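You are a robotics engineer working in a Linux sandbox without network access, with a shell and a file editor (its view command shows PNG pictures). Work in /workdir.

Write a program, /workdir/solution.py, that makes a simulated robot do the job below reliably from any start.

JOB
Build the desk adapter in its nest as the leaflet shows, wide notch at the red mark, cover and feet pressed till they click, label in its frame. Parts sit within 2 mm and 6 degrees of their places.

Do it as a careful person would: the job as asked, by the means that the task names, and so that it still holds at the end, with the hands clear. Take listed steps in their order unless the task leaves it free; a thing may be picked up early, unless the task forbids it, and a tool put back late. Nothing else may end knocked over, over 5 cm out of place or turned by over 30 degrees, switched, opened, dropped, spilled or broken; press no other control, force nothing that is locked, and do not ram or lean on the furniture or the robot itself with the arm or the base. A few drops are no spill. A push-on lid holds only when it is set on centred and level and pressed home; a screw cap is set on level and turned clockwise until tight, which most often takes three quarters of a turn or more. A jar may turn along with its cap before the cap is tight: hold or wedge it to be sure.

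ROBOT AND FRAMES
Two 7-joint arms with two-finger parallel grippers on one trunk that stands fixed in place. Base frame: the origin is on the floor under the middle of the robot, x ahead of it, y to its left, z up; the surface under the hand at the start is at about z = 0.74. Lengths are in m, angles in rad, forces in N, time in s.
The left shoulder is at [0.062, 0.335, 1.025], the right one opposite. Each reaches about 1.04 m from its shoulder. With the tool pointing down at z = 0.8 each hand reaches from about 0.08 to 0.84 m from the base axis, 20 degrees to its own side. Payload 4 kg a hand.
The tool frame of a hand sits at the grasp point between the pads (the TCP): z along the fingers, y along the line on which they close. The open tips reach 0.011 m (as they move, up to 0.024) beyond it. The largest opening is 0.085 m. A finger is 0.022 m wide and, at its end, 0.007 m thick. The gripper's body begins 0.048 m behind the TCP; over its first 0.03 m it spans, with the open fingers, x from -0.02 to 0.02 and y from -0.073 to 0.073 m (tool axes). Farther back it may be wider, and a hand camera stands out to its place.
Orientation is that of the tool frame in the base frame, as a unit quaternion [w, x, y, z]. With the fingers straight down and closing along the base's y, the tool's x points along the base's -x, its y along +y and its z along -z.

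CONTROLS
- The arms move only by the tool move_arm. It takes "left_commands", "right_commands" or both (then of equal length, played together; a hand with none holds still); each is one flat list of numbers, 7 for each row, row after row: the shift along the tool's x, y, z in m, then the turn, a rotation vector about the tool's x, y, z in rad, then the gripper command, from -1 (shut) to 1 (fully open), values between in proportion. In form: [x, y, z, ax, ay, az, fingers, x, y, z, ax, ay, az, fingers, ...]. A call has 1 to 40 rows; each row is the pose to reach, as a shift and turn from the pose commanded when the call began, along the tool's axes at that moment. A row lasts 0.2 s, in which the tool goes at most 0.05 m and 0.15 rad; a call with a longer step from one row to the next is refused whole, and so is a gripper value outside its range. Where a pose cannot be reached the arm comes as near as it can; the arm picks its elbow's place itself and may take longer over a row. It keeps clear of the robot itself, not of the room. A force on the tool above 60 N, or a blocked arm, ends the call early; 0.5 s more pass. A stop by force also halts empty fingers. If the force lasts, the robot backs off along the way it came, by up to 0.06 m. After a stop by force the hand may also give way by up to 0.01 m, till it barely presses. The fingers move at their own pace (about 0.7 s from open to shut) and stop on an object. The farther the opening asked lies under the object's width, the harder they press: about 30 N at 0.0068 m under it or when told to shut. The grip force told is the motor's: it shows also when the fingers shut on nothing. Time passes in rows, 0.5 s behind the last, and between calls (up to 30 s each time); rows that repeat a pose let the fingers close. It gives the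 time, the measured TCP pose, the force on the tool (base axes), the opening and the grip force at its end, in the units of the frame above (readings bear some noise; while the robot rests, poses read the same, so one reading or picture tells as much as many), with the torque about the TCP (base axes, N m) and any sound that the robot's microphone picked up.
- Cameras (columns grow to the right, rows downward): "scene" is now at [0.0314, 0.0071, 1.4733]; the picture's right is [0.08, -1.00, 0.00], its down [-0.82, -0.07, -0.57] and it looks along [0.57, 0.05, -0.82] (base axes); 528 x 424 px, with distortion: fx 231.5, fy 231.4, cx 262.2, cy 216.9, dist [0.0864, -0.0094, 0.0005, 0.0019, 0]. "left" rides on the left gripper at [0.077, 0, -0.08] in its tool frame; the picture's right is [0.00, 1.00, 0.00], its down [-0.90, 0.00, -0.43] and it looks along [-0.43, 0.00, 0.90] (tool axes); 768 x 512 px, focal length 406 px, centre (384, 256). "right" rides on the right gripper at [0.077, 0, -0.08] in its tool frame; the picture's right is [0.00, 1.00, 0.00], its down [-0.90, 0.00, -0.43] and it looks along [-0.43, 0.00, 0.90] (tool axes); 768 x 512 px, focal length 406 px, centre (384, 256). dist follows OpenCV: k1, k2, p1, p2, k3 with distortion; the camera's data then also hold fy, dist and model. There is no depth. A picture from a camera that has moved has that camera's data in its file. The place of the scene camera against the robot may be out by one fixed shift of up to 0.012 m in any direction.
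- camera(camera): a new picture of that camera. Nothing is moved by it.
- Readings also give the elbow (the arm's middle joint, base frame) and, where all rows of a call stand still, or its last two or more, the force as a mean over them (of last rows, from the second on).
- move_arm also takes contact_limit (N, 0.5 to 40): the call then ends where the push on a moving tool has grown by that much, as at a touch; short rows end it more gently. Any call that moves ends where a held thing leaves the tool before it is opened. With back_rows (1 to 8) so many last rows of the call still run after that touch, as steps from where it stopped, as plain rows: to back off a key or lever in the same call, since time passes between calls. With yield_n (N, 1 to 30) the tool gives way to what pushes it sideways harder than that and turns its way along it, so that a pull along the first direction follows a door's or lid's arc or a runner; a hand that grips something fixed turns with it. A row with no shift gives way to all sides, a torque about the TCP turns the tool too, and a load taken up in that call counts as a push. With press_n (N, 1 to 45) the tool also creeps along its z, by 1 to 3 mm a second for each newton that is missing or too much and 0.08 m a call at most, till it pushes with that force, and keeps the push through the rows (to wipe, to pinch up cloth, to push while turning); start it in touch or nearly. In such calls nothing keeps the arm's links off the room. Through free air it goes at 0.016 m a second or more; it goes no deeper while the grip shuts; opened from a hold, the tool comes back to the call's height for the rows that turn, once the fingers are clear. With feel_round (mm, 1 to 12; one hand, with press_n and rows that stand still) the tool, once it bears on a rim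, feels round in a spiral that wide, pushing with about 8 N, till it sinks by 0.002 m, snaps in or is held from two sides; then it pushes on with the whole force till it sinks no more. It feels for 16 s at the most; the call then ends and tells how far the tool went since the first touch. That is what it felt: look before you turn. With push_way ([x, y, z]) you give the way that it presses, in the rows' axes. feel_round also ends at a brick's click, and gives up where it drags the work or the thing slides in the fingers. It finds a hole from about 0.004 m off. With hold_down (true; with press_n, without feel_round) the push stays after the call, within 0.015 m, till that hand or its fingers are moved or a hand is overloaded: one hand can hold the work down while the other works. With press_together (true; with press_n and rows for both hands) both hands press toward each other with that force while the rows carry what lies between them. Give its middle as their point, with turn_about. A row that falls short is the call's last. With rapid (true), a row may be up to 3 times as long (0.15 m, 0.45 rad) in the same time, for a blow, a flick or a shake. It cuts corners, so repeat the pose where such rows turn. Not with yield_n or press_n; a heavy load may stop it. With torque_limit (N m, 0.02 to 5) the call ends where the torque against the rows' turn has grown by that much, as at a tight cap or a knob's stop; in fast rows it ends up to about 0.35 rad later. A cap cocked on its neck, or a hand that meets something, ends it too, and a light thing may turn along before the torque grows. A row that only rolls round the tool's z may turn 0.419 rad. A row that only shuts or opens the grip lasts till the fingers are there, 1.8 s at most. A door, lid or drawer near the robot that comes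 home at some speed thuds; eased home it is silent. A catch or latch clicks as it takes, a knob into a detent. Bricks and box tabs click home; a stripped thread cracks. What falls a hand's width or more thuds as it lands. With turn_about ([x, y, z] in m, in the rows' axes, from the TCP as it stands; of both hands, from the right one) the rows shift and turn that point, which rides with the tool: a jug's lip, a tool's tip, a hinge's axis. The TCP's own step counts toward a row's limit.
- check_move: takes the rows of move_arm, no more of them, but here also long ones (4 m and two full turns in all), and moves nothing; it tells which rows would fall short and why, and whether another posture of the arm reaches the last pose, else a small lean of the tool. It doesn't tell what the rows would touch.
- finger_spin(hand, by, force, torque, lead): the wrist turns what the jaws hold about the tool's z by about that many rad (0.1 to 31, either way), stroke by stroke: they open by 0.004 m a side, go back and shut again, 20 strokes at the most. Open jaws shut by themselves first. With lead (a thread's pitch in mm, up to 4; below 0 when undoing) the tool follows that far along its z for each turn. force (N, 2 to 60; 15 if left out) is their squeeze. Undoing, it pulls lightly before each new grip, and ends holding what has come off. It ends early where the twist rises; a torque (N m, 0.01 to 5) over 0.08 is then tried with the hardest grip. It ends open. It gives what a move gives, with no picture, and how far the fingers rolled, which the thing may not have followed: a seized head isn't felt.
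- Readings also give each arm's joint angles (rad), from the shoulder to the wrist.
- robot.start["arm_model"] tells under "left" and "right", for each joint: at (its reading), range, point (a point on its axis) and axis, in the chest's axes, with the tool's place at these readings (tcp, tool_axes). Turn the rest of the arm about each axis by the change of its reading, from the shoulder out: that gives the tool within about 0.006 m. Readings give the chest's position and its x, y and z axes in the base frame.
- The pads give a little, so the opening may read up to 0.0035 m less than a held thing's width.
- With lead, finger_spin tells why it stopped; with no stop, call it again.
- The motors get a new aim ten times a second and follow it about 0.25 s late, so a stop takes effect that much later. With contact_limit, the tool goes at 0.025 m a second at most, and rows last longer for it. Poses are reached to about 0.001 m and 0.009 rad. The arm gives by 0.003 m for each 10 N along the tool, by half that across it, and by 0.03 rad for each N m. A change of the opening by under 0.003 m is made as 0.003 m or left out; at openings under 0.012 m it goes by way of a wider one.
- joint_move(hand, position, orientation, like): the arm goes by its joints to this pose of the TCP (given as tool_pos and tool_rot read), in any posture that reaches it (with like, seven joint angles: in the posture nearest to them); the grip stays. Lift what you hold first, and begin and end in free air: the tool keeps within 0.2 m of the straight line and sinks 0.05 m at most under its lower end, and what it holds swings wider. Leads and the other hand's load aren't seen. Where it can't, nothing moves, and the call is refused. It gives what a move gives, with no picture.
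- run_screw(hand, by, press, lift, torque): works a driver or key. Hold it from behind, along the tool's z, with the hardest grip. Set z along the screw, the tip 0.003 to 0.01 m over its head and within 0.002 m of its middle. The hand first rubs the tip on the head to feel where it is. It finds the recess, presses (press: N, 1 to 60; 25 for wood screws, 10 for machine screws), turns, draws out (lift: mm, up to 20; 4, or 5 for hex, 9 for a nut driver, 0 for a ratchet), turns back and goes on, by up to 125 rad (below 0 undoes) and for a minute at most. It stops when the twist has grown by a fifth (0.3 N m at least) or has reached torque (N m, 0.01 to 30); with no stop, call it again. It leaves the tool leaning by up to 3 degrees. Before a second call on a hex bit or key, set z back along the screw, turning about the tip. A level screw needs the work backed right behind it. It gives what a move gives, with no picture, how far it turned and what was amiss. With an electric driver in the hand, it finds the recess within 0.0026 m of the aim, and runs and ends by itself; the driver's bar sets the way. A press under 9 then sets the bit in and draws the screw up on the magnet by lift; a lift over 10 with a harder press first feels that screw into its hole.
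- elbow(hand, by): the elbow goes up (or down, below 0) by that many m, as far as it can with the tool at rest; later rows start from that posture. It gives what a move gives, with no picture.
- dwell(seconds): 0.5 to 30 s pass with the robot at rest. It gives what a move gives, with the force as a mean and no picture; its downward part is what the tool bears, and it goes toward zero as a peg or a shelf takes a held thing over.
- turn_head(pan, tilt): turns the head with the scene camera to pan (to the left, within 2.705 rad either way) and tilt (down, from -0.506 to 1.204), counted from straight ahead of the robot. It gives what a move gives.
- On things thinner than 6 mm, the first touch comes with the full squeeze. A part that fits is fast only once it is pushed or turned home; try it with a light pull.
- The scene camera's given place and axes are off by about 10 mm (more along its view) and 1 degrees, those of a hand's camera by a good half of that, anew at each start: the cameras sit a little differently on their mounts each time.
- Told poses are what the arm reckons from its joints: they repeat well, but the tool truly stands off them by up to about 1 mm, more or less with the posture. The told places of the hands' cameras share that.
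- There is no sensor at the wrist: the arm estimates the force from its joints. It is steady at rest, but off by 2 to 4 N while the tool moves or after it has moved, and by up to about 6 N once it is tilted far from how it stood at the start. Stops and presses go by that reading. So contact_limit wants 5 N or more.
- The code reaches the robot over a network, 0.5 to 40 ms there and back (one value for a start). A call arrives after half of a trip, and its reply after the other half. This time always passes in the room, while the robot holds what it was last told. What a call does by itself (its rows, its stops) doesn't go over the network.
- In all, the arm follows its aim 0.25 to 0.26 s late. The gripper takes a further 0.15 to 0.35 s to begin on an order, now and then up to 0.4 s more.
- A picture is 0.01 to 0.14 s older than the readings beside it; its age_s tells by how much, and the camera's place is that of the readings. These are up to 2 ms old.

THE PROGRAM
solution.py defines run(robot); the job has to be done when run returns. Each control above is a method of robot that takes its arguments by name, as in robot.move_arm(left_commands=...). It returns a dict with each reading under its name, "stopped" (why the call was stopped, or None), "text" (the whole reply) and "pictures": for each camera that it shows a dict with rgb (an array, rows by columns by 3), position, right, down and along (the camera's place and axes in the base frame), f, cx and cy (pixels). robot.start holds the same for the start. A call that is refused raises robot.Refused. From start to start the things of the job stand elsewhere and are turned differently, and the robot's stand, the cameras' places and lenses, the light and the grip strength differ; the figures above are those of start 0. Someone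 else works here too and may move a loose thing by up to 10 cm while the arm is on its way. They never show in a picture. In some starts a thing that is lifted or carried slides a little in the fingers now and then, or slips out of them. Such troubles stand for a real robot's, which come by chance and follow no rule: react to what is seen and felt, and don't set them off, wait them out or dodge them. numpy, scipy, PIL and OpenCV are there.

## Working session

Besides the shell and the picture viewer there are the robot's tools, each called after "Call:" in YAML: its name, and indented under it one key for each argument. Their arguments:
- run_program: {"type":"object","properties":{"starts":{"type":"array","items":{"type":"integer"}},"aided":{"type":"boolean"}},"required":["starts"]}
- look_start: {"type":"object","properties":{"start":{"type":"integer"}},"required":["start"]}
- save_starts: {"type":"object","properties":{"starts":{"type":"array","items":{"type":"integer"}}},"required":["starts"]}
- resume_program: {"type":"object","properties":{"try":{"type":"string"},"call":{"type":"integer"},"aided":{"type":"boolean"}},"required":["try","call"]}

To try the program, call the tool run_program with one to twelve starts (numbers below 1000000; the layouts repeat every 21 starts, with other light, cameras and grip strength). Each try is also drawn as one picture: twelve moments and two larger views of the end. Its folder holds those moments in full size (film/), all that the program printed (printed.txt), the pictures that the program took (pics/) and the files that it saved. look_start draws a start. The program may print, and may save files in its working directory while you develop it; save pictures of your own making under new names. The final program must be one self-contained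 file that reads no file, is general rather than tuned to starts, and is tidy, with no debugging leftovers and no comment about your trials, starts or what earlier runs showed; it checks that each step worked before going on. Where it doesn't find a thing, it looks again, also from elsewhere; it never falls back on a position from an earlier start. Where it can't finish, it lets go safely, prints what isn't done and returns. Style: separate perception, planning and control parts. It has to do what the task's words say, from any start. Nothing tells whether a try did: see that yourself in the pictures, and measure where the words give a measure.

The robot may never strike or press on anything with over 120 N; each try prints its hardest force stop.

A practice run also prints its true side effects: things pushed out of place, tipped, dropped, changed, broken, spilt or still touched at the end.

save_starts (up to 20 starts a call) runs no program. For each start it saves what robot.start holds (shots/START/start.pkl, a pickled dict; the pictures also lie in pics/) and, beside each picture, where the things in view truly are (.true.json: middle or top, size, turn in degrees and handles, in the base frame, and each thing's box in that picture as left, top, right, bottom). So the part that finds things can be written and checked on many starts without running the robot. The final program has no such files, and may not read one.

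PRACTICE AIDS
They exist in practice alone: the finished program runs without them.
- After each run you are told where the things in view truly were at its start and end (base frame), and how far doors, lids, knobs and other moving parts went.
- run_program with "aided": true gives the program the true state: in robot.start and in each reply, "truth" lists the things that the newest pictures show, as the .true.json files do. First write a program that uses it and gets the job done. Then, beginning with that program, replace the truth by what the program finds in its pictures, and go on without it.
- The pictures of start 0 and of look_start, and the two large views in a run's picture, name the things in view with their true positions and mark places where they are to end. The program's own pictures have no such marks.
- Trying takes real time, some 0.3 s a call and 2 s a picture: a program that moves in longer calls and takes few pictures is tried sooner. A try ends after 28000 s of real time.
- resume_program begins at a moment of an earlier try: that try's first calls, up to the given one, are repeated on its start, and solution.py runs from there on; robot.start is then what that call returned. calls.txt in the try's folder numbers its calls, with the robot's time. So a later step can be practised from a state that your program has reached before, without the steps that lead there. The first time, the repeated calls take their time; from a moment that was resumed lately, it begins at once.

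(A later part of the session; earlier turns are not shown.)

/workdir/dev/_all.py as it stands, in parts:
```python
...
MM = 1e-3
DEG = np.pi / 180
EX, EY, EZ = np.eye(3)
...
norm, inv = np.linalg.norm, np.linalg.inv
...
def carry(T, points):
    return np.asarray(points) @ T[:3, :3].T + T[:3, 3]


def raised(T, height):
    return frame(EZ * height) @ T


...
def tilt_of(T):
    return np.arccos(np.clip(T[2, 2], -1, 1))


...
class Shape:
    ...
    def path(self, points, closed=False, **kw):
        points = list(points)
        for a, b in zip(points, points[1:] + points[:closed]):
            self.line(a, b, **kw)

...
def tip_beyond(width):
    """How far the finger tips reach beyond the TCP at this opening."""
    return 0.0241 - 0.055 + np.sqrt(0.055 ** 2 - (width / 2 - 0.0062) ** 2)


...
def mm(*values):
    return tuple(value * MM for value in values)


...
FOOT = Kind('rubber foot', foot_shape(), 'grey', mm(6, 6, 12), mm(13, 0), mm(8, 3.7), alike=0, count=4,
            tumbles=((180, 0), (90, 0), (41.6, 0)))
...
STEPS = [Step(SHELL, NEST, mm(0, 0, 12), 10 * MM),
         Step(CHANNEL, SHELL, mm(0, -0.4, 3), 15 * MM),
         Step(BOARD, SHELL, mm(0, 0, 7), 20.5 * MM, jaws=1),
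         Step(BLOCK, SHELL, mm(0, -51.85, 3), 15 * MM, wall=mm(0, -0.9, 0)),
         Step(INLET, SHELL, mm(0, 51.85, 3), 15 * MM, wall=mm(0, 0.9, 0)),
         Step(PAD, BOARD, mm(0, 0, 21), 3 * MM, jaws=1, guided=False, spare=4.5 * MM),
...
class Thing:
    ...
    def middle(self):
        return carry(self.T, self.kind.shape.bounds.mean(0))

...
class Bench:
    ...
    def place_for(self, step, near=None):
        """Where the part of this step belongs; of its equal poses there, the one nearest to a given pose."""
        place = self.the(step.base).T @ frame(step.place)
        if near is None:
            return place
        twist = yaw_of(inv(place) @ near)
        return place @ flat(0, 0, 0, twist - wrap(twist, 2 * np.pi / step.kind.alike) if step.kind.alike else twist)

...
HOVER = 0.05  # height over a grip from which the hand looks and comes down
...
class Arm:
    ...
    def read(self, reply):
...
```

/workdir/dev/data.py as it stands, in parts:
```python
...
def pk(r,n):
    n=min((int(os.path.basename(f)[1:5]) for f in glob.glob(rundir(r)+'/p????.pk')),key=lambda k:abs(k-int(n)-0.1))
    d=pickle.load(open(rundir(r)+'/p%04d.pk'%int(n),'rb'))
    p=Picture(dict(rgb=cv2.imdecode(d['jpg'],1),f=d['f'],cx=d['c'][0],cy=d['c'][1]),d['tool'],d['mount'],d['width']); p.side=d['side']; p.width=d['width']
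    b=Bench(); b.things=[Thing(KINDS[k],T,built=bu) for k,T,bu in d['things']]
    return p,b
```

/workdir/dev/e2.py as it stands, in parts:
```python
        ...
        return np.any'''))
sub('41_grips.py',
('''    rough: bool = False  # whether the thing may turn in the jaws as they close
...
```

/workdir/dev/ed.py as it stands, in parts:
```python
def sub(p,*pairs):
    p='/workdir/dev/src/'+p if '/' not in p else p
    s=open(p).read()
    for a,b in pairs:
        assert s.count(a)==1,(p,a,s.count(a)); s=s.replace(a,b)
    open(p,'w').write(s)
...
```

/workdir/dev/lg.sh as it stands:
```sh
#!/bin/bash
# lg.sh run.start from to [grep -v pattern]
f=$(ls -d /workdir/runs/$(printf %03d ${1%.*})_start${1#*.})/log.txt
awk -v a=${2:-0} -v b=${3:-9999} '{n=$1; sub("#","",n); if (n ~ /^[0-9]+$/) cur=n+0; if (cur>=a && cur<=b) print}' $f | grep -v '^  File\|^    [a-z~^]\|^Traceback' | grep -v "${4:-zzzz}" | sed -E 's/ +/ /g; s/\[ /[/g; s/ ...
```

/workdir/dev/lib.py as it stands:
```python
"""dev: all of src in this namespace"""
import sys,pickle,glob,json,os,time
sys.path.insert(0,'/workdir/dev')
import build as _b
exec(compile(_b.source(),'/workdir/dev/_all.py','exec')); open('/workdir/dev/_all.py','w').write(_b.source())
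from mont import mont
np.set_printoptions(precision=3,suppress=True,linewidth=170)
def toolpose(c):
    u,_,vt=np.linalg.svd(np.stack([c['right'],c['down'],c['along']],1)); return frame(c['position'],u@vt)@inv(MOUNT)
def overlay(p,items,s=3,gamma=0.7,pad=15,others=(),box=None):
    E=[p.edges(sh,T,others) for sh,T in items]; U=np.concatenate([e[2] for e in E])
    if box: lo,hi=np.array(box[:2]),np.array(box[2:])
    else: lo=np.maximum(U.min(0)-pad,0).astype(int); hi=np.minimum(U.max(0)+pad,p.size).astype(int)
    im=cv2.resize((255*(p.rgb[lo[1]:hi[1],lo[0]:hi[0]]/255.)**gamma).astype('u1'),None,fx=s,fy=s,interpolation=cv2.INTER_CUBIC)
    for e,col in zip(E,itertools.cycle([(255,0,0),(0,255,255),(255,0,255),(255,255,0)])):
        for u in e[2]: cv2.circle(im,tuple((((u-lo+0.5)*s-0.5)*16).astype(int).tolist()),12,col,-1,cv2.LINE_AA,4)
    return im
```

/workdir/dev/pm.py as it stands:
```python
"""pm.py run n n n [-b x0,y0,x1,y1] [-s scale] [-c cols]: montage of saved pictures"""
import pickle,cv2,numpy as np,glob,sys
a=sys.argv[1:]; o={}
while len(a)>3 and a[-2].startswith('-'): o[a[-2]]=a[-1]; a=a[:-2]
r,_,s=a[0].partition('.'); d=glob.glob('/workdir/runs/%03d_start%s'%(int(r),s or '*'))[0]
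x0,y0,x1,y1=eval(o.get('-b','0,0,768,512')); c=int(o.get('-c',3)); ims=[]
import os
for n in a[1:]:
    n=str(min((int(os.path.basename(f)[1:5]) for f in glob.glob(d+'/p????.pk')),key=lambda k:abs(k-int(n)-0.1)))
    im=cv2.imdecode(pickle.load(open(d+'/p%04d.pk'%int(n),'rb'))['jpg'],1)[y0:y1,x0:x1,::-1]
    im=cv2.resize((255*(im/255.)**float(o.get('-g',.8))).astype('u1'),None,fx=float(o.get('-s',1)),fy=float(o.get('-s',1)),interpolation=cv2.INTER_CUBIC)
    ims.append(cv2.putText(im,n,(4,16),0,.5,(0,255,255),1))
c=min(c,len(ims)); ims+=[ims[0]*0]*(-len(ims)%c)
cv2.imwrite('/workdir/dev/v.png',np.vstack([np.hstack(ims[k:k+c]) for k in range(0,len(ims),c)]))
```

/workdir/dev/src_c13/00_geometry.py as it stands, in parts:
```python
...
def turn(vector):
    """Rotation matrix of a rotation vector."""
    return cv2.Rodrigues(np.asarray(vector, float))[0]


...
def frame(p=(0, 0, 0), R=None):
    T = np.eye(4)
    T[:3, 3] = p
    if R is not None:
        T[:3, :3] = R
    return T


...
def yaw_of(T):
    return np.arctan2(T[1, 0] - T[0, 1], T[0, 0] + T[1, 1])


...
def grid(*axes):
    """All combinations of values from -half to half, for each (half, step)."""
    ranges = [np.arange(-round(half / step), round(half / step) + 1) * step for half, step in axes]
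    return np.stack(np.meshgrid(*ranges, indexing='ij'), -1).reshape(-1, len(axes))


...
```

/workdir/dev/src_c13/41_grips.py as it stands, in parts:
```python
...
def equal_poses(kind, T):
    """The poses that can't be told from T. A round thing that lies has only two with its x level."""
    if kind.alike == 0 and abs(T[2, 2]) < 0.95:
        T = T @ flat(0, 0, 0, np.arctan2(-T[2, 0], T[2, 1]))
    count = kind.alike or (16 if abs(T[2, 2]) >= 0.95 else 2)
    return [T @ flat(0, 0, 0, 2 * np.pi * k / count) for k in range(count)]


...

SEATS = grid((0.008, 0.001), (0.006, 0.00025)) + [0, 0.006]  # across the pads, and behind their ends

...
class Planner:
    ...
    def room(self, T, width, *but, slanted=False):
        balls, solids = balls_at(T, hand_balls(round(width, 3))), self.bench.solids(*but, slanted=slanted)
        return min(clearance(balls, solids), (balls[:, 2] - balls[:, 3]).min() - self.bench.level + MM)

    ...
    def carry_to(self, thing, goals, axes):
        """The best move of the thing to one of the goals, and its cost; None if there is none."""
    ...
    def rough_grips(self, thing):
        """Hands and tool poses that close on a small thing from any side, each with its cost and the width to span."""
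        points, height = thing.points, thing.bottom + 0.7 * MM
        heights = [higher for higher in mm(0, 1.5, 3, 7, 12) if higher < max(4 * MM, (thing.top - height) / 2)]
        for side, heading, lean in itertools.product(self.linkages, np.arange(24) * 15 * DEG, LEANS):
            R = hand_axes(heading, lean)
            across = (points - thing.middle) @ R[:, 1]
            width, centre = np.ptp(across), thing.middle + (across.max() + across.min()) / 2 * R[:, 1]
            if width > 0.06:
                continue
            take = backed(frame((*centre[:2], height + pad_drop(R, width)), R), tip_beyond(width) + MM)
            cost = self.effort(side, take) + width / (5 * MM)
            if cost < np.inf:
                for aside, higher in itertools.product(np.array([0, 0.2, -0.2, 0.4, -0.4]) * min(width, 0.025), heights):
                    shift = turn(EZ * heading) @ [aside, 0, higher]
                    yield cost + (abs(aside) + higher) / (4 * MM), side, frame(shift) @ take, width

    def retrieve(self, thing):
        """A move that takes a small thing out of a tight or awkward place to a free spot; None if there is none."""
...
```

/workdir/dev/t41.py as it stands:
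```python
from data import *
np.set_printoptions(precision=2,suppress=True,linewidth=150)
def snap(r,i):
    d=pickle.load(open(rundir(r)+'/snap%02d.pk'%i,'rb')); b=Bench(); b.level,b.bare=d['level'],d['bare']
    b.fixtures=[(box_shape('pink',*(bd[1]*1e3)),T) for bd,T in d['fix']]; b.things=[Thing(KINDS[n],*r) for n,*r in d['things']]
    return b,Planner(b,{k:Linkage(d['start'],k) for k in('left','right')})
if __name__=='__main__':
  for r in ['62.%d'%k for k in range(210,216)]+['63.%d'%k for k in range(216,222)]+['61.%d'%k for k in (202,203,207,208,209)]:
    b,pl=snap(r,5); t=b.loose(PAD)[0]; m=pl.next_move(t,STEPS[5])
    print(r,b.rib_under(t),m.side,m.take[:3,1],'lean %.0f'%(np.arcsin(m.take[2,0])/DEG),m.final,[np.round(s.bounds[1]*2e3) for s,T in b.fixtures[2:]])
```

```bash
cd /workdir/dev; ls ../runs/065_start228/p02[5-9]*.pk ../runs/065_start228/p03*.pk | xargs -n1 basename | tr '\n' ' '; sed -n '256,276p' ../runs/065_start228/calls.txt | cut -c1-160; python pm.py 65.228 254 256 264 269 276 283 342 374 387 -s 0.8
```

```text
p0252.pk p0254.pk p0256.pk p0264.pk p0266.pk p0269.pk p0277.pk p0280.pk p0283.pk p0291.pk p0293.pk p0296.pk p0304.pk p0307.pk p0310.pk p0313.pk p0318.pk p0321.pk p0324.pk p0327.pk p0334.pk p0337.pk p0340.pk p0342.pk p0351.pk p0353.pk p0355.pk p0359.pk p0362.pk p0364.pk p0367.pk p0369.pk p0371.pk p0374.pk p0381.pk p0384.pk p0388.pk p0397.pk 256 379.8 s camera
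257 381.4 s move_arm
258 382.5 s move_arm
259 383.6 s move_arm
260 384.5 s move_arm
261 385.7 s move_arm
262 387.4 s move_arm
263 392.4 s move_arm
264 392.4 s camera
265 397.8 s move_arm
266 397.8 s camera
267 413.9 s move_arm
268 417.0 s move_arm
269 417.0 s camera
270 418.6 s move_arm
271 419.9 s move_arm
272 421.4 s move_arm
273 422.9 s move_arm
274 424.6 s move_arm
275 426.2 s move_arm
276 427.1 s move_arm
```

View /workdir/dev/v.png

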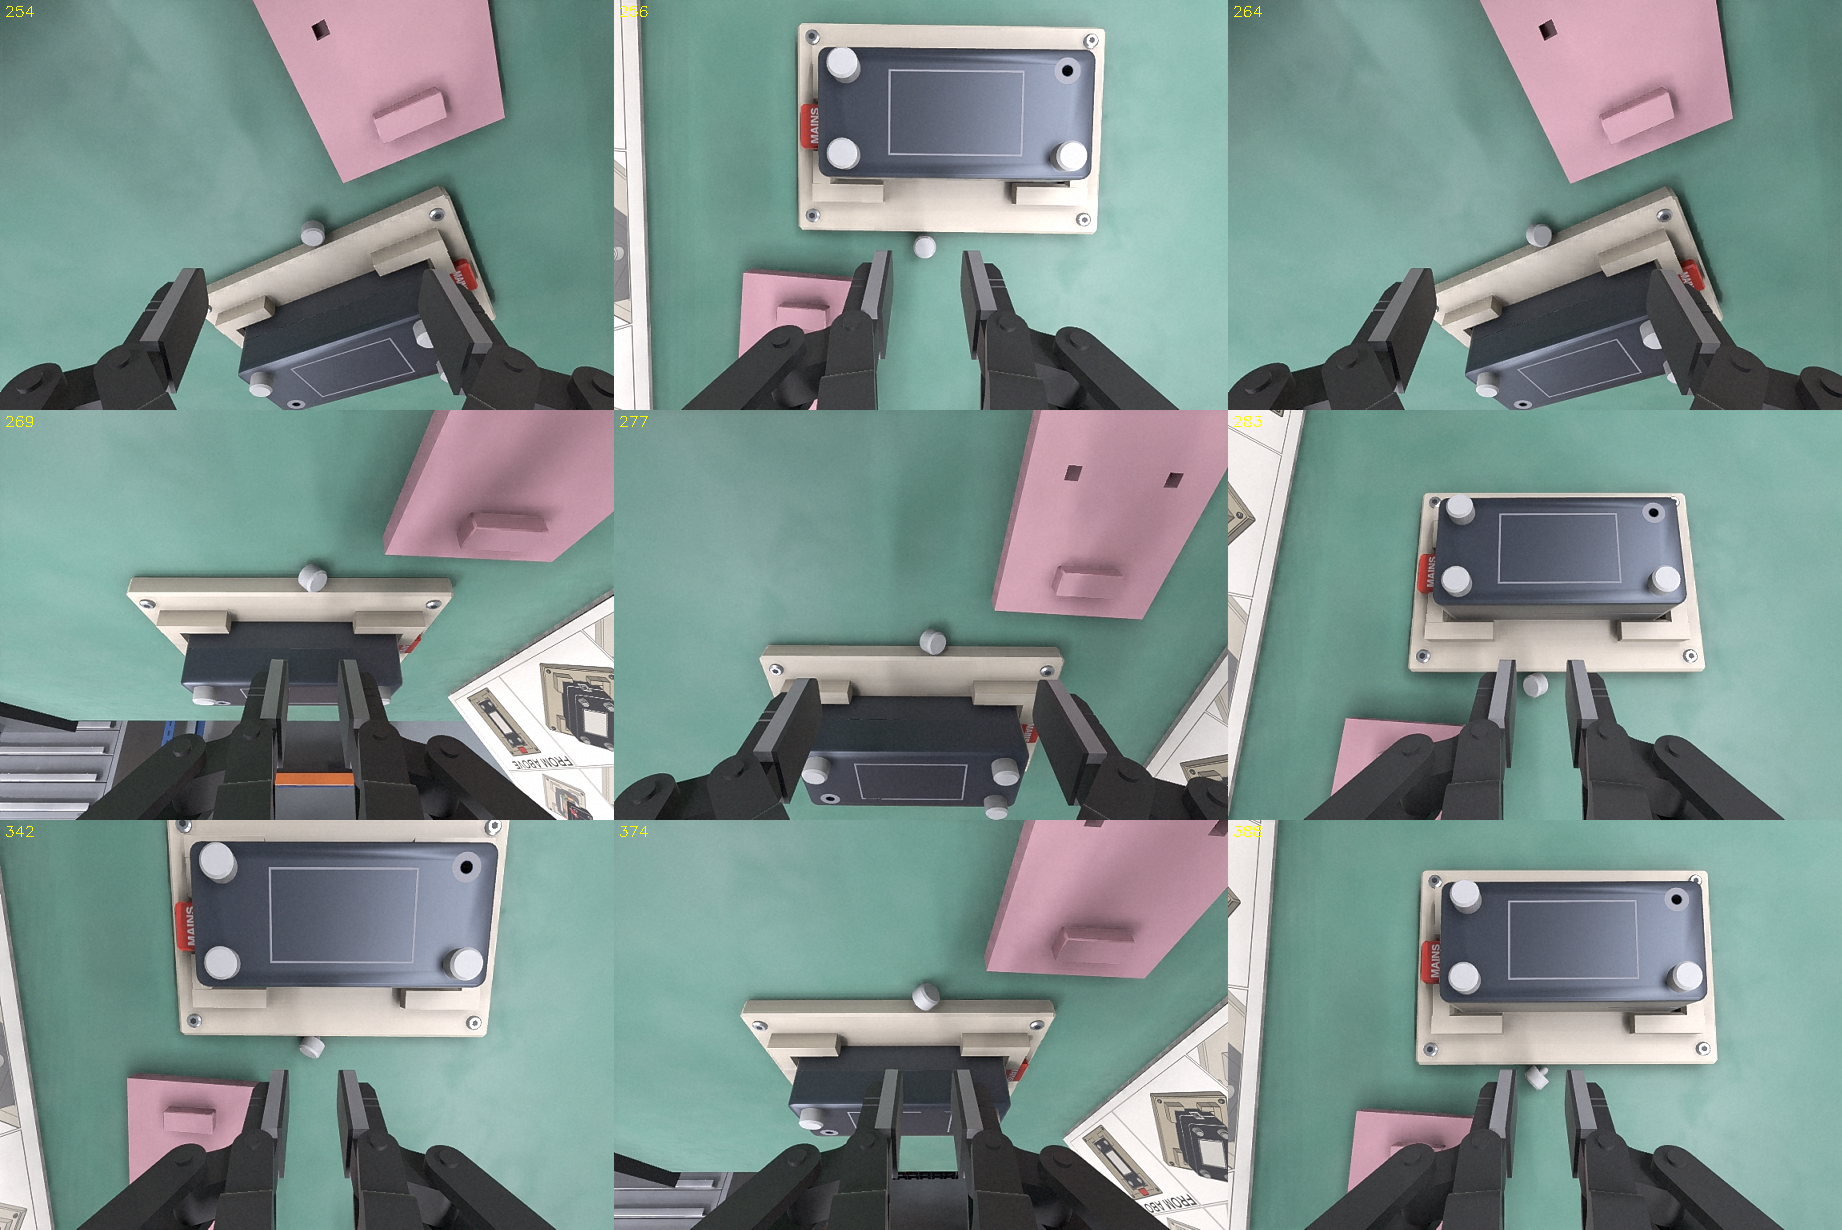

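```bash
cd /workdir/dev; cat tail.py m1.py; cat src/13_room.py; grep -n "def tip_beyond" -A8 src/*.py; grep -n "def hand_axes" -A6 src/*.py; grep -n "class Thing" -A40 src/21_find.py; cat ed.py
```

```text
# ---- dev tail: logging, snapshots
import pickle,copyreg,functools,time,os,traceback,glob
np.set_printoptions(precision=2,suppress=True,linewidth=200)
_K={k.name:k for k in globals().copy().values() if isinstance(k,Kind)}
class _Rec:
    def __init__(s,r,n=0): s._r,s.n,s.start,s.Refused,s.last,s.truth,s.np=r,n,r.start,r.Refused,r.start,r.start.get('truth'),0
    def __getattr__(s,k):
        f=getattr(s._r,k)
        def g(**kw):
            s.n+=1; r=f(**kw); s.last=r if 'clock' in r else s.last
            if r.get('truth'): s.truth=r['truth']
            ex=[l for l in r['text'].split('\n') if l.strip() and not l.startswith(('left_','right_','clock','chest','head '))and k!='camera']
            ex=[l for l in ex if not l.startswith(_QUIET)]
            if ex or r['stopped']: print('      #%d %s %s'%(s.n,{a:b for a,b in kw.items() if 'commands' not in a and a not in('push_way','like','orientation','position')},' | '.join(ex)[:330] or r['stopped']))
            return r
        return g
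_QUIET=('left joints allow','right joints allow')
def _log(*a): print('%4d %5.0f'%(REC.n,REC.last['clock']),*a)
def _st(s): return np.r_[s[:3]*1e3,s[3:]/DEG]
def _wrap(o,name,after=None,before=None):
    f=o[name] if isinstance(o,dict) else getattr(o,name)
    def g(*a,**k):
        if before: before(*a,**k)
        r=f(*a,**k)
        if after: after(r,*a,**k)
        return r
    o.__setitem__(name,g) if isinstance(o,dict) else setattr(o,name,g)
def _th(t): return '%s %s y%.0f t%.0f s%.2f m%.2f'%(t.kind.name.split()[-1],t.T[:3,3]*1e3,yaw_of(t.T)/DEG,tilt_of(t.T)/DEG,t.score,t.margin)
def _pic(r,arm,reply=None):
    r.n=REC.n
    with open('p%04d.pk'%REC.n if reply is None else 'p0000%s.pk'%arm.side,'wb') as f:
        pickle.dump(dict(jpg=cv2.imencode('.png',r.rgb)[1],f=r.f,c=r.centre+0.5,tool=r.tool,mount=arm.mount,width=arm.width,side=arm.side,things=[(t.kind.name,t.T,t.built) for t in JOB[0].bench.things] if JOB else []),f)
JOB=[]
def _save(job,i):
    b=job.bench
    pickle.dump(dict(n=REC.n,i=i,level=b.level,bare=b.bare,fix=[(s.bounds,T) for s,T in b.fixtures],things=[(t.kind.name,t.T,t.score,t.margin,t.built) for t in b.things],surveys=job.surveys,last=job.hands.last.side,
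        arms={k:dict(mount=a.mount,aim=a.aim,offset=a.offset,opening=a.opening) for k,a in job.hands.arms.items()},start={k:v for k,v in START.items() if k in('arm_model','chest position')}),open('snap%02d.pk'%i,'wb'))
def _load(robot,f):
    global REC,START
    d=pickle.load(open(f,'rb')); REC=_Rec(robot,d['n']); START=dict(robot.start); START.update(d['start'])
    START['pictures']={k:robot.camera(camera=k)['pictures'][k] for k in('left','right')}; REC.n+=2; REC.start=START
    job=Job(REC); b=job.bench; b.level,b.bare,job.surveys=d['level'],d['bare'],d['surveys']; job.hands.last=job.hands.arms[d['last']]
    b.fixtures=[(box_shape('pink',*(bd[1]*1e3)),T) for bd,T in d['fix']]; b.things=[Thing(_K[n],*r) for n,*r in d['things']]
    for k,a in job.hands.arms.items(): a.__dict__.update(d['arms'][k])
    JOB[:]=[job]; return job,d['i']
def _begin(robot):
    global REC,START
    REC=_Rec(robot); START=robot.start; job=Job(REC); JOB[:]=[job]; return job
def _truth(*names): return [(t['name'].split()[-1],t['centre'],t['yaw'],t['tilt']) for t in REC.truth or [] if any(n in t['name'] for n in names)]
_run=run
def run(robot):
    import sys
    global REC,START
    out=sys.stdout; sys.stdout=open('log.txt','w',buffering=1); t0=time.time(); REC=_Rec(robot); START=robot.start
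    _wrap(Job,'build',before=lambda j:JOB.append(j))
    b0=Job.build
    def b1(j):
        try: b0(j)
        except Exception: traceback.print_exc(file=sys.stdout); raise
    Job.build=b1
    try: _run(REC)
    except Exception: traceback.print_exc(file=sys.stdout); print(traceback.format_exc()[-300:],file=out)
    sys.stdout=out; L=open('log.txt').read().split('\n')
    print('real %.0f'%(time.time()-t0),'todo',len(JOB[0].to_do),*[l for l in L if l.startswith('Stopped')],'slips',sum('SLIP' in l for l in L),'aside',sum('ASIDE' in l for l in L),'about',sum('ABOUT' in l for l in L),'surveys',JOB[0].surveys)
def clearance(balls, solids, rough=False):
    """The least room between balls (x, y, z, radius) and solids (shape, pose), up to 30 mm."""
    least = 30 * MM
    for shape, T in solids:
        local = (balls[:, :3] - T[:3, 3]) @ T[:3, :3]
        room = norm(local - np.clip(local, *shape.bounds), axis=1) - balls[:, 3]
        near = room < least
        if near.any() and len(shape.boxes) > 1 and not rough:
            local = local[near, None]
            room = norm(local - np.clip(local, shape.boxes[:, 0], shape.boxes[:, 1]), axis=2) - balls[near, 3:]
        least = min(least, room.min())
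    return least


def balls_at(T, balls):
    return np.c_[carry(T, balls[:, :3]), balls[:, 3]]


@lru_cache(64)
def hand_balls(width):
    """Balls along the outline of the hand at this opening, in the tool frame."""
    w, end = width / MM / 2, tip_beyond(width) / MM + 1
    pad = [(11, end - 37), (11, end - 5.1), (9.5, end - 1.5), (5.8, end), (0, end)]
    chains = [([(x, w + depth, z) for x, z in pad], 0, 3) for depth in (0.2, 3.4, 6.8)]
    chains += [([(0, w + 11, end - 16), (5, w + 11, end - 16), (5, w + 11, end - 37)], 3, 5),
               ([(8, w + 11, end - 40), (8, w + 26, end - 59), (8, 57 + w / 7, -70 - w / 2)], 9, 8),
               ([(14, w + 7, end - 52), (14, 13, -84)], 9, 8)]
    balls = [(sx * x, sy * y, z, radius) for path, radius, spacing in chains for a, b in zip(path, path[1:])
             for x, y, z in np.linspace(a, b, int(norm(np.subtract(a, b)) / spacing) + 2) for sx, sy in QUADRANTS]
    balls += [(77, y, -92, 30) for y in (-12, 12)] + [(50, 0, z, 45) for z in (-150, -200)]
    balls += [(0, 0, z, 50) for z in range(-120, -340, -30)]
    return np.unique(np.round(balls, 3), axis=0) * MM


@lru_cache(16)
def shape_balls(shape):
    """Points all through the box that holds a shape."""
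    axes = [np.linspace(low, high, int((high - low) / (10 * MM)) + 2) for low, high in shape.bounds.T]
    return np.array(list(itertools.product(*axes, [0.0])))
src/11_models.py:7:def tip_beyond(width):
src/11_models.py-8-    """How far the finger tips reach beyond the TCP at this opening."""
src/11_models.py-9-    return 0.0241 - 0.055 + np.sqrt(0.055 ** 2 - (width / 2 - 0.0062) ** 2)
src/11_models.py-10-
src/11_models.py-11-
src/11_models.py-12-@lru_cache(64)
src/11_models.py-13-def finger_shape(width):
src/11_models.py-14-    s = Shape(0.8)
src/11_models.py-15-    end, half, corner = tip_beyond(width) / MM + 1.0, 10.93, 5.12
src/00_geometry.py:110:def hand_axes(heading, lean=0.0):
src/00_geometry.py-111-    """Fingers down, the camera on the side of `heading`, the fingers leant toward that side."""
src/00_geometry.py-112-    return turn(EZ * heading) @ np.diag([1.0, -1.0, -1.0]) @ turn(EY * lean)
6:class Thing:
7-    """A thing as last seen. `margin` is how much better this way round fitted than any other.
8-
9-    One that has `fallen` may lie any way up; `laid` is the pose in which a hand laid it on its side.
10-    `missed` holds the tool poses in which a hand failed to take it.
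11-    """
12-    kind: Kind
13-    T: np.ndarray
14-    score: float = 1.0
15-    margin: float = 1.0
16-    built: bool = False
17-    fallen: bool = False
18-    laid: np.ndarray = None
19-    missed: tuple = ()
20-
21-    @property
22-    def middle(self):
23-        return carry(self.T, self.kind.shape.bounds.mean(0))
24-
25-    @property
26-    def points(self):
27-        return carry(self.T, solid_points(self.kind))
28-
29-    @property
30-    def bottom(self):
31-        return self.points[:, 2].min()
32-
33-    @property
34-    def top(self):
35-        return self.points[:, 2].max()
36-
37-
38-@lru_cache(16)
39-def solid_points(kind):
40-    """The outermost points of a thing, in its own frame."""
41-    shape = kind.shape
42-    if kind.alike == 0:
43-        return shape.point[shape.radius == 0]
44-    return np.array([corner for box in shape.boxes for corner in itertools.product(*box.T)])
45-
46-
def sub(p,*pairs):
    p='/workdir/dev/src/'+p if '/' not in p else p
    s=open(p).read()
    for a,b in pairs:
        assert s.count(a)==1,(p,a,s.count(a)); s=s.replace(a,b)
    open(p,'w').write(s)
def cut(p,a,b,new):
    p='/workdir/dev/src/'+p if '/' not in p else p
    s=open(p).read(); i=s.index(a); j=s.index(b,i) if b else len(s); open(p,'w').write(s[:i]+new+s[j:])
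```

```bash
cd /workdir/dev; cat > t47.py <<'EOF'
from data import *
import re
def bite(take,point,width):
    x,_,z=carry(inv(take),point)
    c=np.array([abs(x)-5.8*MM,z-tip_beyond(width)+5.1*MM])
    return 5.1*MM-norm(np.maximum(c,0))-min(c.max(),0)
for f in sorted(glob.glob('/workdir/runs/0[3-6]*/log.txt')):
    L=open(f).read().split('\n'); d=os.path.dirname(f); r=os.path.basename(d); r='%d.%s'%(int(r[:3]),r.split('start')[1])
    ps=sorted(int(os.path.basename(g)[1:5]) for g in glob.glob(d+'/p????.pk'))
    for i,l in enumerate(L):
        if ' plan (' in l and 'foot' in L[i-1]:
            n=int(l.split()[0]); res=next((m for m in L[i+1:i+30] if ' pick ' in m or ' plan ' in m),'')
            if ' pick ' not in res or 'S-' in l: continue
            m=[k for k in ps if k>n]
            if not m or m[0]>int(res.split()[0]): continue
            try: p,b=pk(r,m[0])
            except Exception as e: continue
            take=raised(p.tool,-HOVER); fs=[t for t in b.things if t.kind is FOOT and not t.built]
            if not fs: continue
            t=min(fs,key=lambda t:norm(t.middle-take[:3,3])); bt=bite(take,carry(t.T,EZ*0.008),0.013)*1e3
            ok='True' in res; went=int(res.split()[0])-m[0]>3
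            if 'ROUGH' in l or (not ok and went) or bt<2: print(r,n,l.split("'")[3],l.split("'")[5][:12],'t%.0f'%(tilt_of(t.T)/DEG),'ax%.0f'%(np.arccos(abs(take[:3,1]@t.T[:3,2]))/DEG),'bite %.1f'%bt,' '.join(res.split()[3:6]),'' if went else 'early')
EOF
python t47.py | head -120
```

```text
31.42 288 relay lean 50/-40  t180 ax90 bite 0.0 True w 12.5 
31.42 305 final lean -0/0 ro t0 ax90 bite 1.9 True w 12.5 
31.42 386 final lean -22/20  t42 ax90 bite 1.6 True w 12.5 
31.42 422 final lean 22/-20  t42 ax90 bite 0.9 True w 12.5 
31.53 350 relay lean 50/-40  t180 ax90 bite -1.5 True w 12.1 
31.53 368 relay lean 20/-28  t90 ax90 bite 2.0 True w 12.5 
31.53 385 final lean -22/20  t42 ax90 bite 1.4 True w 12.5 
31.53 425 final lean -22/20  t42 ax90 bite 1.6 True w 12.5 
31.58 469 relay lean 50/-40  t180 ax90 bite -0.8 True w 12.4 
31.58 505 final lean 22/-20  t42 ax90 bite 1.5 True w 12.4 
31.88 512 relay lean 60/-30  t180 ax90 bite -0.6 True w 11.5 
31.88 548 final lean 22/-20  t42 ax90 bite 1.3 True w 12.4 
31.88 564 relay lean 50/-40  t180 ax90 bite -2.7 True w 12.1 
31.88 638 ROUGH lean 22/22 r t90 ax51 bite 0.1 False w 5.9 
31.88 649 ROUGH lean 15/15 r t180 ax90 bite -1.5 True w 3.7 
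31.88 668 relay lean 50/-40  t180 ax90 bite -1.4 False w 12.4 
31.88 690 relay lean 50/-40  t180 ax90 bite -0.8 False w 12.7 
31.88 702 relay lean 50/-40  t180 ax90 bite 0.5 True w 12.1 
31.88 723 relay lean 50/-40  t180 ax90 bite -2.2 False w 11.5 
31.88 734 relay lean 50/-40  t180 ax90 bite -2.6 False w 12.4 
31.88 745 relay lean 26/-28  t96 ax90 bite -0.1 True w 12.4 
33.109 180 final lean 8/8 rol t0 ax90 bite 1.4 True w 12.5 
33.109 246 relay lean 50/-40  t180 ax90 bite -0.7 False w 9.9 
33.109 260 relay lean 50/-40  t180 ax90 bite -3.6 False w 24.0 early
33.109 278 relay lean 10/10 r t180 ax90 bite -0.0 True w 12.5 
33.109 296 relay lean 50/-40  t180 ax90 bite 0.1 True w 11.5 
33.109 312 relay lean 50/-40  t180 ax90 bite -3.8 True w 12.2 
33.109 332 relay lean 20/-28  t90 ax90 bite 0.8 True w 12.5 
33.109 350 final lean 22/-20  t42 ax90 bite 1.5 True w 12.2 
33.45 294 relay lean -0/0 ro t180 ax90 bite 0.8 True w 12.3 
33.45 311 relay lean 50/-40  t180 ax90 bite -0.9 True w 12.0 
33.45 348 final lean 22/-20  t42 ax90 bite 1.8 False w 6.4 
33.45 359 final lean 22/-20  t42 ax90 bite 1.7 True w 12.3 
33.60 272 final lean 30/30 r t0 ax90 bite -0.6 True w 12.4 
33.62 271 relay lean 50/-40  t180 ax90 bite -0.4 True w 12.1 
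33.62 305 final lean 22/-20  t42 ax90 bite -0.2 True w 12.5 
33.73 246 relay lean 50/-40  t180 ax90 bite -0.5 True w 12.5 
33.73 279 final lean 0/0 rol t0 ax90 bite 1.8 True w 12.9 
33.73 309 final lean 22/-20  t42 ax90 bite 1.3 True w 12.5 
33.74 307 relay lean 50/-40  t180 ax90 bite -0.9 True w 11.5 
33.74 344 final lean 22/-20  t42 ax90 bite -0.9 True w 12.4 
33.75 574 final lean 15/15 r t0 ax90 bite 1.5 True w 12.5 
33.75 607 ROUGH lean 0/0 rol t56 ax34 bite 5.3 False w 20.5 early
33.75 619 ROUGH lean -0/-0 r t56 ax35 bite 4.3 False w 20.9 early
33.75 631 ROUGH lean -0/-0 r t50 ax40 bite 5.2 False w 21.3 early
33.75 642 ROUGH lean -0/-0 r t50 ax43 bite 6.7 False w 21.3 early
33.75 653 ROUGH lean -0/-0 r t48 ax42 bite 4.7 False w 21.7 early
33.75 665 ROUGH lean -8/-8 r t47 ax44 bite 5.1 False w 21.7 early
33.75 700 ROUGH lean -0/-0 r t51 ax39 bite 5.2 False w 21.3 early
33.75 721 ROUGH lean 0/0 rol t47 ax43 bite 3.4 False w 21.3 early
33.75 778 ROUGH lean 0/0 rol t120 ax31 bite 5.5 False w 21.3 early
33.75 809 ROUGH lean -0/-0 r t43 ax48 bite 4.4 False w 21.7 early
33.75 833 ROUGH lean 0/0 rol t91 ax19 bite 4.9 False w 21.3 early
33.75 845 ROUGH lean 0/0 rol t35 ax56 bite 4.3 False w 21.7 early
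33.75 856 ROUGH lean -8/-8 r t35 ax55 bite 4.7 False w 22.0 early
33.75 868 ROUGH lean 0/0 rol t51 ax39 bite 6.9 False w 20.9 early
33.75 880 ROUGH lean -8/-8 r t53 ax37 bite 5.1 False w 21.3 early
33.75 906 ROUGH lean -0/-0 r t50 ax41 bite 6.2 False w 20.9 early
33.75 917 ROUGH lean 8/8 rol t28 ax63 bite 6.0 False w 21.3 early
33.75 929 ROUGH lean 0/0 rol t51 ax39 bite 4.3 False w 21.3 early
33.75 941 ROUGH lean 8/8 rol t32 ax58 bite 5.2 False w 21.3 early
33.75 952 ROUGH lean -0/-0 r t10 ax80 bite 6.6 False w 21.7 early
33.75 963 ROUGH lean 8/8 rol t24 ax66 bite 5.5 False w 22.0 early
33.75 973 ROUGH lean -0/-0 r t48 ax42 bite 5.9 False w 20.5 early
33.75 984 ROUGH lean -0/-0 r t49 ax42 bite 6.2 False w 21.3 early
33.75 1026 ROUGH lean -8/-8 r t44 ax48 bite 3.6 False w 21.7 early
35.81 275 final lean 8/8 rol t0 ax90 bite 1.9 True w 12.4 
35.81 307 final lean 8/8 rol t0 ax90 bite 1.6 True w 12.4 
35.81 349 ROUGH lean -30/-30 t42 ax49 bite -1.6 False w 6.0 
35.81 361 ROUGH lean -30/-30 t42 ax55 bite -0.3 False w 6.0 
35.81 374 ROUGH lean -30/-30 t42 ax67 bite -0.0 False w 6.0 
35.82 479 final lean 22/22 r t0 ax90 bite 1.4 True w 12.9 
35.92 321 final lean 22/-20  t42 ax90 bite 1.5 True w 12.5 
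35.93 301 final lean 22/-20  t42 ax90 bite 1.5 True w 12.3 
35.96 554 relay lean 50/-40  t180 ax90 bite -3.5 True w 11.9 
35.96 571 final lean -22/20  t42 ax90 bite 0.7 False w 13.2 
35.96 629 final lean 15/15 r t0 ax90 bite 1.9 False w 29.7 early
35.96 670 final lean 15/15 r t0 ax90 bite 1.6 False w 28.7 early
35.96 677 final lean 15/15 r t0 ax90 bite 1.6 False w 29.7 early
35.96 684 final lean 15/15 r t0 ax90 bite 1.3 False w 29.0 early
35.96 698 final lean 15/15 r t0 ax90 bite 1.7 False w 28.7 early
35.96 705 final lean 15/15 r t0 ax90 bite 1.8 False w 29.0 early
35.96 712 final lean 15/15 r t0 ax90 bite 1.7 False w 29.0 early
35.96 744 final lean 15/15 r t0 ax90 bite 1.4 False w 29.0 early
35.96 751 final lean 15/15 r t0 ax90 bite 1.6 False w 28.7 early
35.96 758 final lean 15/15 r t0 ax90 bite 1.5 False w 28.7 early
35.96 765 final lean 15/15 r t0 ax90 bite 1.0 False w 28.7 early
35.96 772 final lean 15/15 r t0 ax90 bite 1.5 False w 28.7 early
35.96 779 final lean 15/15 r t0 ax90 bite 1.0 False w 29.0 early
35.96 786 final lean 15/15 r t0 ax90 bite 1.8 False w 28.7 early
35.96 806 final lean -22/20  t42 ax90 bite 1.0 True w 12.5 
35.96 981 final lean 15/15 r t0 ax90 bite 2.0 False w 29.0 early
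35.98 339 final lean 30/30 r t0 ax90 bite -0.2 True w 12.6 
36.119 275 final lean 22/-20  t42 ax90 bite 1.7 True w 12.5 
36.125 490 relay lean 50/-40  t180 ax90 bite -1.0 True w 12.0 
36.125 524 final lean 22/-20  t42 ax90 bite 0.8 True w 12.4 
36.130 218 final lean 8/8 rol t0 ax90 bite 2.0 True w 12.3 
36.130 279 relay lean 50/-40  t180 ax90 bite -2.3 False w 19.6 early
36.130 298 relay lean 50/-40  t180 ax90 bite -0.8 False w 19.2 early
36.130 310 relay lean 50/-40  t180 ax90 bite -1.1 True w 11.9 
36.130 346 final lean 22/-20  t42 ax90 bite 1.4 True w 12.3 
48.148 252 final lean 15/15 r t0 ax90 bite 1.9 True w 12.7 
48.148 283 final lean 15/15 r t0 ax90 bite 1.5 True w 12.5 
48.149 221 final lean 8/8 rol t0 ax90 bite 2.0 True w 12.4 
48.153 282 final lean 8/8 rol t0 ax90 bite 1.7 True w 12.5 
48.164 232 final lean 15/15 r t0 ax90 bite -0.7 True w 12.6 
48.164 283 relay lean 50/-40  t180 ax90 bite -0.3 True w 11.8 
48.164 318 final lean 22/-20  t42 ax90 bite -1.0 True w 12.6 
58.171 433 final lean 22/22 r t0 ax90 bite 2.0 False w 12.5 
58.171 445 final lean -22/-22 t0 ax90 bite 1.4 True w 12.5 
58.171 481 final lean 8/8 rol t0 ax90 bite 3.4 False w 11.9 
58.171 493 final lean 22/-20  t42 ax90 bite 2.2 False w 10.7 
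58.171 520 relay lean 50/-40  t180 ax90 bite -1.1 True w 11.9 
58.171 557 final lean -22/20  t42 ax90 bite 2.1 False w 11.3 
58.171 570 final lean 8/8 rol t0 ax90 bite 3.7 False w 11.9 
58.171 598 final lean -0/-0 r t0 ax90 bite 2.4 False w 11.6 
58.171 612 final lean -22/20  t42 ax90 bite 2.8 False w 11.9 
58.171 633 final lean 22/-20  t42 ax90 bite 1.4 False w 13.3 
58.171 648 final lean -22/20  t42 ax90 bite 1.9 True w 12.5 
58.171 664 final lean 22/-20  t42 ax90 bite 1.8 False w 11.6 
```

```bash
cd /workdir/dev; python t47.py > /tmp/t47.txt; grep ROUGH /tmp/t47.txt | grep -v "^33.75"; echo; grep -v ROUGH /tmp/t47.txt | grep "^6[0-9]" | grep False
```

```text
31.88 638 ROUGH lean 22/22 r t90 ax51 bite 0.1 False w 5.9 
31.88 649 ROUGH lean 15/15 r t180 ax90 bite -1.5 True w 3.7 
35.81 349 ROUGH lean -30/-30 t42 ax49 bite -1.6 False w 6.0 
35.81 361 ROUGH lean -30/-30 t42 ax55 bite -0.3 False w 6.0 
35.81 374 ROUGH lean -30/-30 t42 ax67 bite -0.0 False w 6.0 
65.228 266 ROUGH lean -38/-38 t42 ax51 bite 0.3 False w 6.1 
65.228 280 ROUGH lean 38/38 r t42 ax53 bite 0.5 False w 5.6 
65.228 310 ROUGH lean -8/-8 r t90 ax41 bite 3.4 False w 20.3 early
65.228 340 ROUGH lean 15/15 r t90 ax18 bite -0.7 False w 6.1 
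65.228 371 ROUGH lean -30/-30 t90 ax49 bite -0.6 False w 6.1 
65.228 384 ROUGH lean 30/30 r t90 ax43 bite 1.4 False w 6.1 
65.228 400 ROUGH lean -38/-38 t90 ax35 bite -0.5 True w 8.0 
65.230 475 ROUGH lean -15/-15 t90 ax41 bite 0.9 True w 13.2 
65.233 358 ROUGH lean -30/-30 t90 ax12 bite -3.5 True w 8.0 

62.213 305 relay lean 50/-40  t180 ax90 bite 0.1 False w 11.5 
64.222 271 final lean 8/8 rol t0 ax90 bite 1.9 False w 28.8 early
65.228 254 final lean 22/22 r t0 ax90 bite 0.6 False w 9.9 
65.228 293 relay lean -42/42  t42 ax90 bite 0.9 False w 10.9 
65.228 324 final lean -30/-30 t0 ax90 bite -2.6 False w 10.9 
65.230 278 final lean 30/-60  t90 ax90 bite -3.6 False w 11.6 
65.230 439 final lean 30/-60  t90 ax90 bite -3.9 False w 12.0 
```

```bash
cd /workdir/dev; python - <<'EOF'
from ed import *
sub('41_grips.py',
('''SEATS = grid(''','''def bite(take, point, width):
    """How far inside the outline of the pads this point lies as they close on this width."""
    across, _, along = carry(inv(take), point)
    corner = np.array([abs(across) - 5.8 * MM, along - tip_beyond(width) + 5.1 * MM])
    return 5.1 * MM - norm(np.maximum(corner, 0)) - min(corner.max(), 0)


SEATS = grid('''),
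('''        points, height = thing.points, thing.bottom + 0.7 * MM
''','''        points, height = thing.points, thing.bottom + 0.7 * MM
        core = np.r_[thing.middle[:2], max(thing.middle[2], thing.top - 6.5 * MM)]
'''),
('''                for aside, higher in itertools.product(np.array([0, 0.2, -0.2, 0.4, -0.4]) * min(width, 0.025), heights):
                    shift = turn(EZ * heading) @ [aside, 0, higher]
                    yield cost + (abs(aside) + higher) / (4 * MM), side, frame(shift) @ take, width
''','''                for aside, higher in itertools.product(mm(0, 3, -3, 5.5, -5.5, 7, -7, 8.5, -8.5), heights):
                    shifted = frame(turn(EZ * heading) @ [aside, 0, higher]) @ take
                    loose = max(0, 4 * MM - bite(shifted, core, width))
                    yield cost + (abs(aside) / 2 + higher + 4 * loose) / (4 * MM), side, shifted, width
'''))
EOF
cat > t48.py <<'EOF'
from t41 import *
import time
b,pl=snap('65.228',11)
t=b.loose(FOOT)[0]
for n in (256,269,283,296,313,327,342,374,388,403):
    p,bb=pk('65.228',n); t.T=bb.loose(FOOT)[0].T; t.fallen=True
    t0=time.time(); m=pl.retrieve(t); dt=time.time()-t0
    core=carry(t.T,EZ*0.008)
    c,mv=pl.carry_to(t,equal_poses(FOOT,b.place_for(STEPS[11])),[0])
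    print(n,'t%.0f'%(tilt_of(t.T)/DEG),core*1e3,'%.1fs'%dt,m and ('lean %.0f head %.0f w %.1f bite %.1f room %.1f'%(np.arcsin(m.take[2,0])/DEG,yaw_of(m.take)/DEG,m.width*1e3,bite(m.take,core,m.width)*1e3,pl.room(m.take,m.opening,t)*1e3)),'| direct %.1f'%c,mv and 'bite %.1f lean %.0f'%(bite(mv.take,core,mv.width)*1e3,np.arcsin(mv.take[2,0])/DEG))
EOF
python t48.py; grep -n "def yaw_of" -A4 src/00_geometry.py
```

```text
256 t0 [672.3  152.51 748.01] 4.4s lean 0 head 90 w 12.9 bite 5.4 room 1.8 | direct 2.3 bite 0.8 lean 22
269 t42 [671.03 150.84 747.28] 7.2s lean -0 head 95 w 14.4 bite 3.9 room 3.0 | direct inf None
283 t42 [671.28 150.67 746.89] 8.3s lean 0 head 0 w 14.4 bite 4.0 room 2.7 | direct inf None
296 t42 [670.16 152.43 746.85] 7.0s lean 8 head -90 w 14.1 bite 4.1 room 2.8 | direct inf None
313 t90 [670.3  149.31 746.5 ] 6.4s lean -0 head 180 w 13.9 bite 4.0 room 1.7 | direct inf None
327 t0 [669.36 149.31 748.02] 6.4s lean 0 head 180 w 12.9 bite 3.9 room 1.9 | direct 6.1 bite -2.9 lean 30
342 t90 [670.27 150.86 746.34] 6.7s lean 8 head -90 w 13.7 bite 4.8 room 1.8 | direct inf None
374 t90 [674.27 152.78 746.37] 6.6s lean 0 head 0 w 14.3 bite 4.8 room 1.8 | direct inf None
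388 t90 [676.58 151.35 746.13] 7.6s lean 8 head -90 w 14.1 bite 4.7 room 1.6 | direct inf None
403 t90 [676.13 151.6  746.14] 6.8s lean 0 head -101 w 14.0 bite 4.8 room 1.5 | direct inf None
96:def yaw_of(T):
97-    return np.arctan2(T[1, 0] - T[0, 1], T[0, 0] + T[1, 1])
98-
99-
100-def tilt_of(T):
```

```bash
cd /workdir/dev; cat > t49.py <<'EOF'
import glob,re,os,collections
C=collections.defaultdict(lambda:[0,0,0,[]])
for f in sorted(glob.glob('/workdir/runs/0[3-6]*/log.txt')):
    r=os.path.basename(os.path.dirname(f))
    if int(r[:3])<33 or r[:3] in('058',): continue
    L=open(f).read().split('\n')
    for i,l in enumerate(L):
        if ' plan (' in l and 'foot' in L[i-1] and 'RAKE' not in l:
            j=next((k for k in range(i+1,min(len(L),i+30)) if ' pick ' in L[k] or ' plan ' in L[k]),None)
            if j is None or ' pick ' not in L[j]: continue
            went=any('probe' in m for m in L[i:j]); t=int(re.search(r' t(\d+) ',L[i-1]).group(1)); t=min((0,42,90,180),key=lambda a:abs(a-t))
            le=re.search(r'lean (-?\d+)/(-?\d+)',l); key=(l.split("'")[3],t,abs(int(le.group(1))),abs(int(le.group(2))))
            if not went: C[key][2]+=1
            elif 'True' in L[j]: C[key][0]+=1
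            else: C[key][1]+=1; C[key][3].append(r[1:3]+'.'+r[9:])
for k in sorted(C): print(k,C[k][:3],' '.join(C[k][3]))
EOF
python t49.py; W=150 ./lg.sh 65.230 0 9999 | awk '/STEP 8/,/LABEL/' | grep  "plan\|close\|pick\|SLIP\|ABOUT\|set_in\|STEP" | head -70
```

```text
('ROUGH', 0, 0, 0) [0, 1, 0] 33.75
('ROUGH', 42, 0, 0) [0, 14, 0] 33.75 33.75 33.75 33.75 33.75 33.75 33.75 33.75 33.75 33.75 33.75 33.75 33.75 33.75
('ROUGH', 42, 8, 8) [0, 7, 0] 33.75 33.75 33.75 33.75 33.75 33.75 33.75
('ROUGH', 42, 30, 30) [0, 3, 0] 35.81 35.81 35.81
('ROUGH', 42, 38, 38) [0, 2, 0] 65.228 65.228
('ROUGH', 90, 0, 0) [0, 2, 0] 33.75 33.75
('ROUGH', 90, 8, 8) [0, 1, 0] 65.228
('ROUGH', 90, 15, 15) [1, 1, 0] 65.228
('ROUGH', 90, 30, 30) [1, 2, 0] 65.228 65.228
('ROUGH', 90, 38, 38) [1, 0, 0] 
('S-ROUGH', 90, 30, 30) [1, 0, 0] 
('S-final', 0, 22, 22) [3, 0, 0] 
('S-final', 0, 30, 30) [0, 1, 0] 64.222
('final', 0, 0, 0) [129, 0, 0] 
('final', 0, 8, 8) [71, 0, 1] 
('final', 0, 15, 15) [14, 0, 64] 
('final', 0, 22, 22) [4, 1, 0] 65.228
('final', 0, 30, 30) [3, 1, 0] 65.228
('final', 42, 22, 20) [30, 2, 0] 33.45 35.96
('final', 42, 29, 30) [1, 0, 0] 
('final', 90, 30, 60) [0, 2, 0] 65.230 65.230
('relay', 42, 2, 40) [1, 0, 0] 
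('relay', 42, 42, 42) [0, 1, 0] 65.228
('relay', 90, 0, 0) [1, 0, 0] 
('relay', 90, 20, 28) [29, 0, 0] 
('relay', 180, 0, 0) [2, 0, 2] 
('relay', 180, 10, 10) [2, 0, 0] 
('relay', 180, 50, 40) [24, 5, 0] 33.109 33.109 36.130 36.130 62.213
 258 396 === STEP 8 rubber foot
 260 398 close True foot [600.8 111.3 740.2] y3 t0 s0.8 m0.13
 260 398 plan ('right', 'final', 'lean -8/-8 roll -0 head -67 open 16')
 269 413 pick True w 12.8 foot [600.4 113.4 757.5] y90 t0 s0.8 m0.13
 270 417 SLIP foot [628.9 46.7 804.2] y-22 t13 s0.8 m0.13
 273 420 ABOUT foot [401.7 41.7 739.9] y-1 t0 s0.8 m1.00; foot [550.1 181.8 739.9] y1 t0 s0.8 m1.00; foot [590. 67.4 740.1] y-3 t0 s0.8 m1.00; foot [6
 278 437 close True foot [677.0 125.0 746.5] y-116 t90 s0.7 m0.15
 278 437 plan ('right', 'final', 'lean 30/-60 roll -0 head -90 open 16')
 288 462 pick False w 11.6 foot [676.0 125.5 746.5] y-115 t90 s0.7 m0.15
 291 465 close True foot [400.1 42.5 740.1] y-0 t0 s0.8 m0.17
 291 465 plan ('right', 'final', 'lean 0/0 roll -0 head 0 open 16')
 298 476 pick True w 12.4 foot [400.2 42.4 755.3] y-1 t0 s0.8 m0.17
 308 490 set_in True click True
 310 491 === STEP 9 rubber foot
 313 498 close True foot [551.5 181.2 740.1] y2 t0 s0.9 m0.14
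 313 498 plan ('left', 'final', 'lean -0/-0 roll 0 head -0 open 16')
 320 506 pick True w 12.4 foot [552.2 181.8 755.1] y179 t0 s0.9 m0.14
 330 520 set_in True click True
 332 522 === STEP 10 rubber foot
 334 524 close True foot [590.3 65.3 752.2] y149 t180 s0.7 m0.07
 334 524 plan ('left', 'relay', 'lean 50/-40 roll 0 head 45 open 16')
 342 545 SLIP foot [589.2 63.7 765.0] y-113 t179 s0.7 m0.07
 346 549 ABOUT foot [678.0 125. 746.7] y-114 t90 s0.7 m0.15; foot [591.6 62.0 752.2] y140 t180 s0.8 m0.07
 350 560 close True foot [593.9 63.9 752.2] y-75 t180 s0.7 m0.07
 350 560 plan ('left', 'relay', 'lean 50/-40 roll 0 head 45 open 16')
 358 582 pick True w 12.0 foot [593.1 64.3 766.7] y132 t180 s0.7 m0.07
 370 602 close True foot [678.0 125.3 746.5] y-113 t90 s0.7 m0.09
 370 602 plan ('right', 'final', 'lean 30/-60 roll -0 head 135 open 6')
 379 624 SLIP foot [676.8 125.6 757.4] y-114 t90 s0.7 m0.09
 384 634 ABOUT foot [464.0 18.7 746.4] y-45 t90 s0.7 m0.07; foot [669.1 122.8 741.2] y145 t42 s0.7 m0.03
 388 644 close True foot [462.8 18.9 746.4] y-49 t90 s0.7 m0.11
 388 644 plan ('left', 'relay', 'lean 20/-28 roll -0 head 45 open 16')
 396 663 pick True w 12.4 foot [463.5 19.3 761.3] y-48 t90 s0.7 m0.11
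 407 678 close True foot [462.9 17.1 741.4] y-44 t42 s0.7 m0.12
 407 678 plan ('left', 'final', 'lean 22/-20 roll -0 head 45 open 16')
 414 689 pick True w 12.4 foot [461.8 17.7 756.7] y-43 t42 s0.7 m0.12
 426 703 set_in True click False
 435 716 === STEP 11 rubber foot
 439 724 close True foot [677.8 124. 746.5] y-119 t90 s0.7 m0.06
 439 724 plan ('left', 'final', 'lean 30/-60 roll -0 head 67 open 6')
 448 742 pick False w 12.0 foot [677.9 123.9 746.6] y-121 t90 s0.7 m0.06
 453 749 close True foot [677.3 122.6 746.4] y-125 t90 s0.8 m0.10
 453 749 plan ('right', 'ROUGH', 'lean -15/-15 roll -0 head 180 open 7')
 464 779 SLIP foot [676.3 124.3 756.8] y-125 t90 s0.8 m0.10
 471 795 ABOUT foot [676.3 121.7 746.4] y-136 t90 s0.7 m0.08
 475 807 close True foot [676.0 122.0 746.3] y-139 t90 s0.8 m0.14
 475 807 plan ('right', 'ROUGH', 'lean -15/-15 roll 0 head 180 open 7')
 485 838 pick True w 13.2 foot [674.2 123.3 762.2] y-140 t90 s0.8 m0.14
 493 848 ABOUT foot [465.4 11.3 746.3] y-141 t90 s0.7 m0.15
 497 855 close True foot [465.4 11.1 746.1] y-142 t90 s0.8 m0.05
 497 855 plan ('right', 'relay', 'lean 20/-28 roll -0 head 45 open 16')
 504 872 pick True w 12.4 foot [466.1 10.3 760.6] y-140 t90 s0.8 m0.05
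 515 889 close True foot [463.4 18.0 741.5] y-62 t42 s0.7 m0.07
 515 889 plan ('left', 'final', 'lean 22/-20 roll -0 head 45 open 16')
 523 902 pick True w 12.4 foot [463.5 17.3 756.8] y-61 t42 s0.7 m0.07
 534 917 set_in True click True
```

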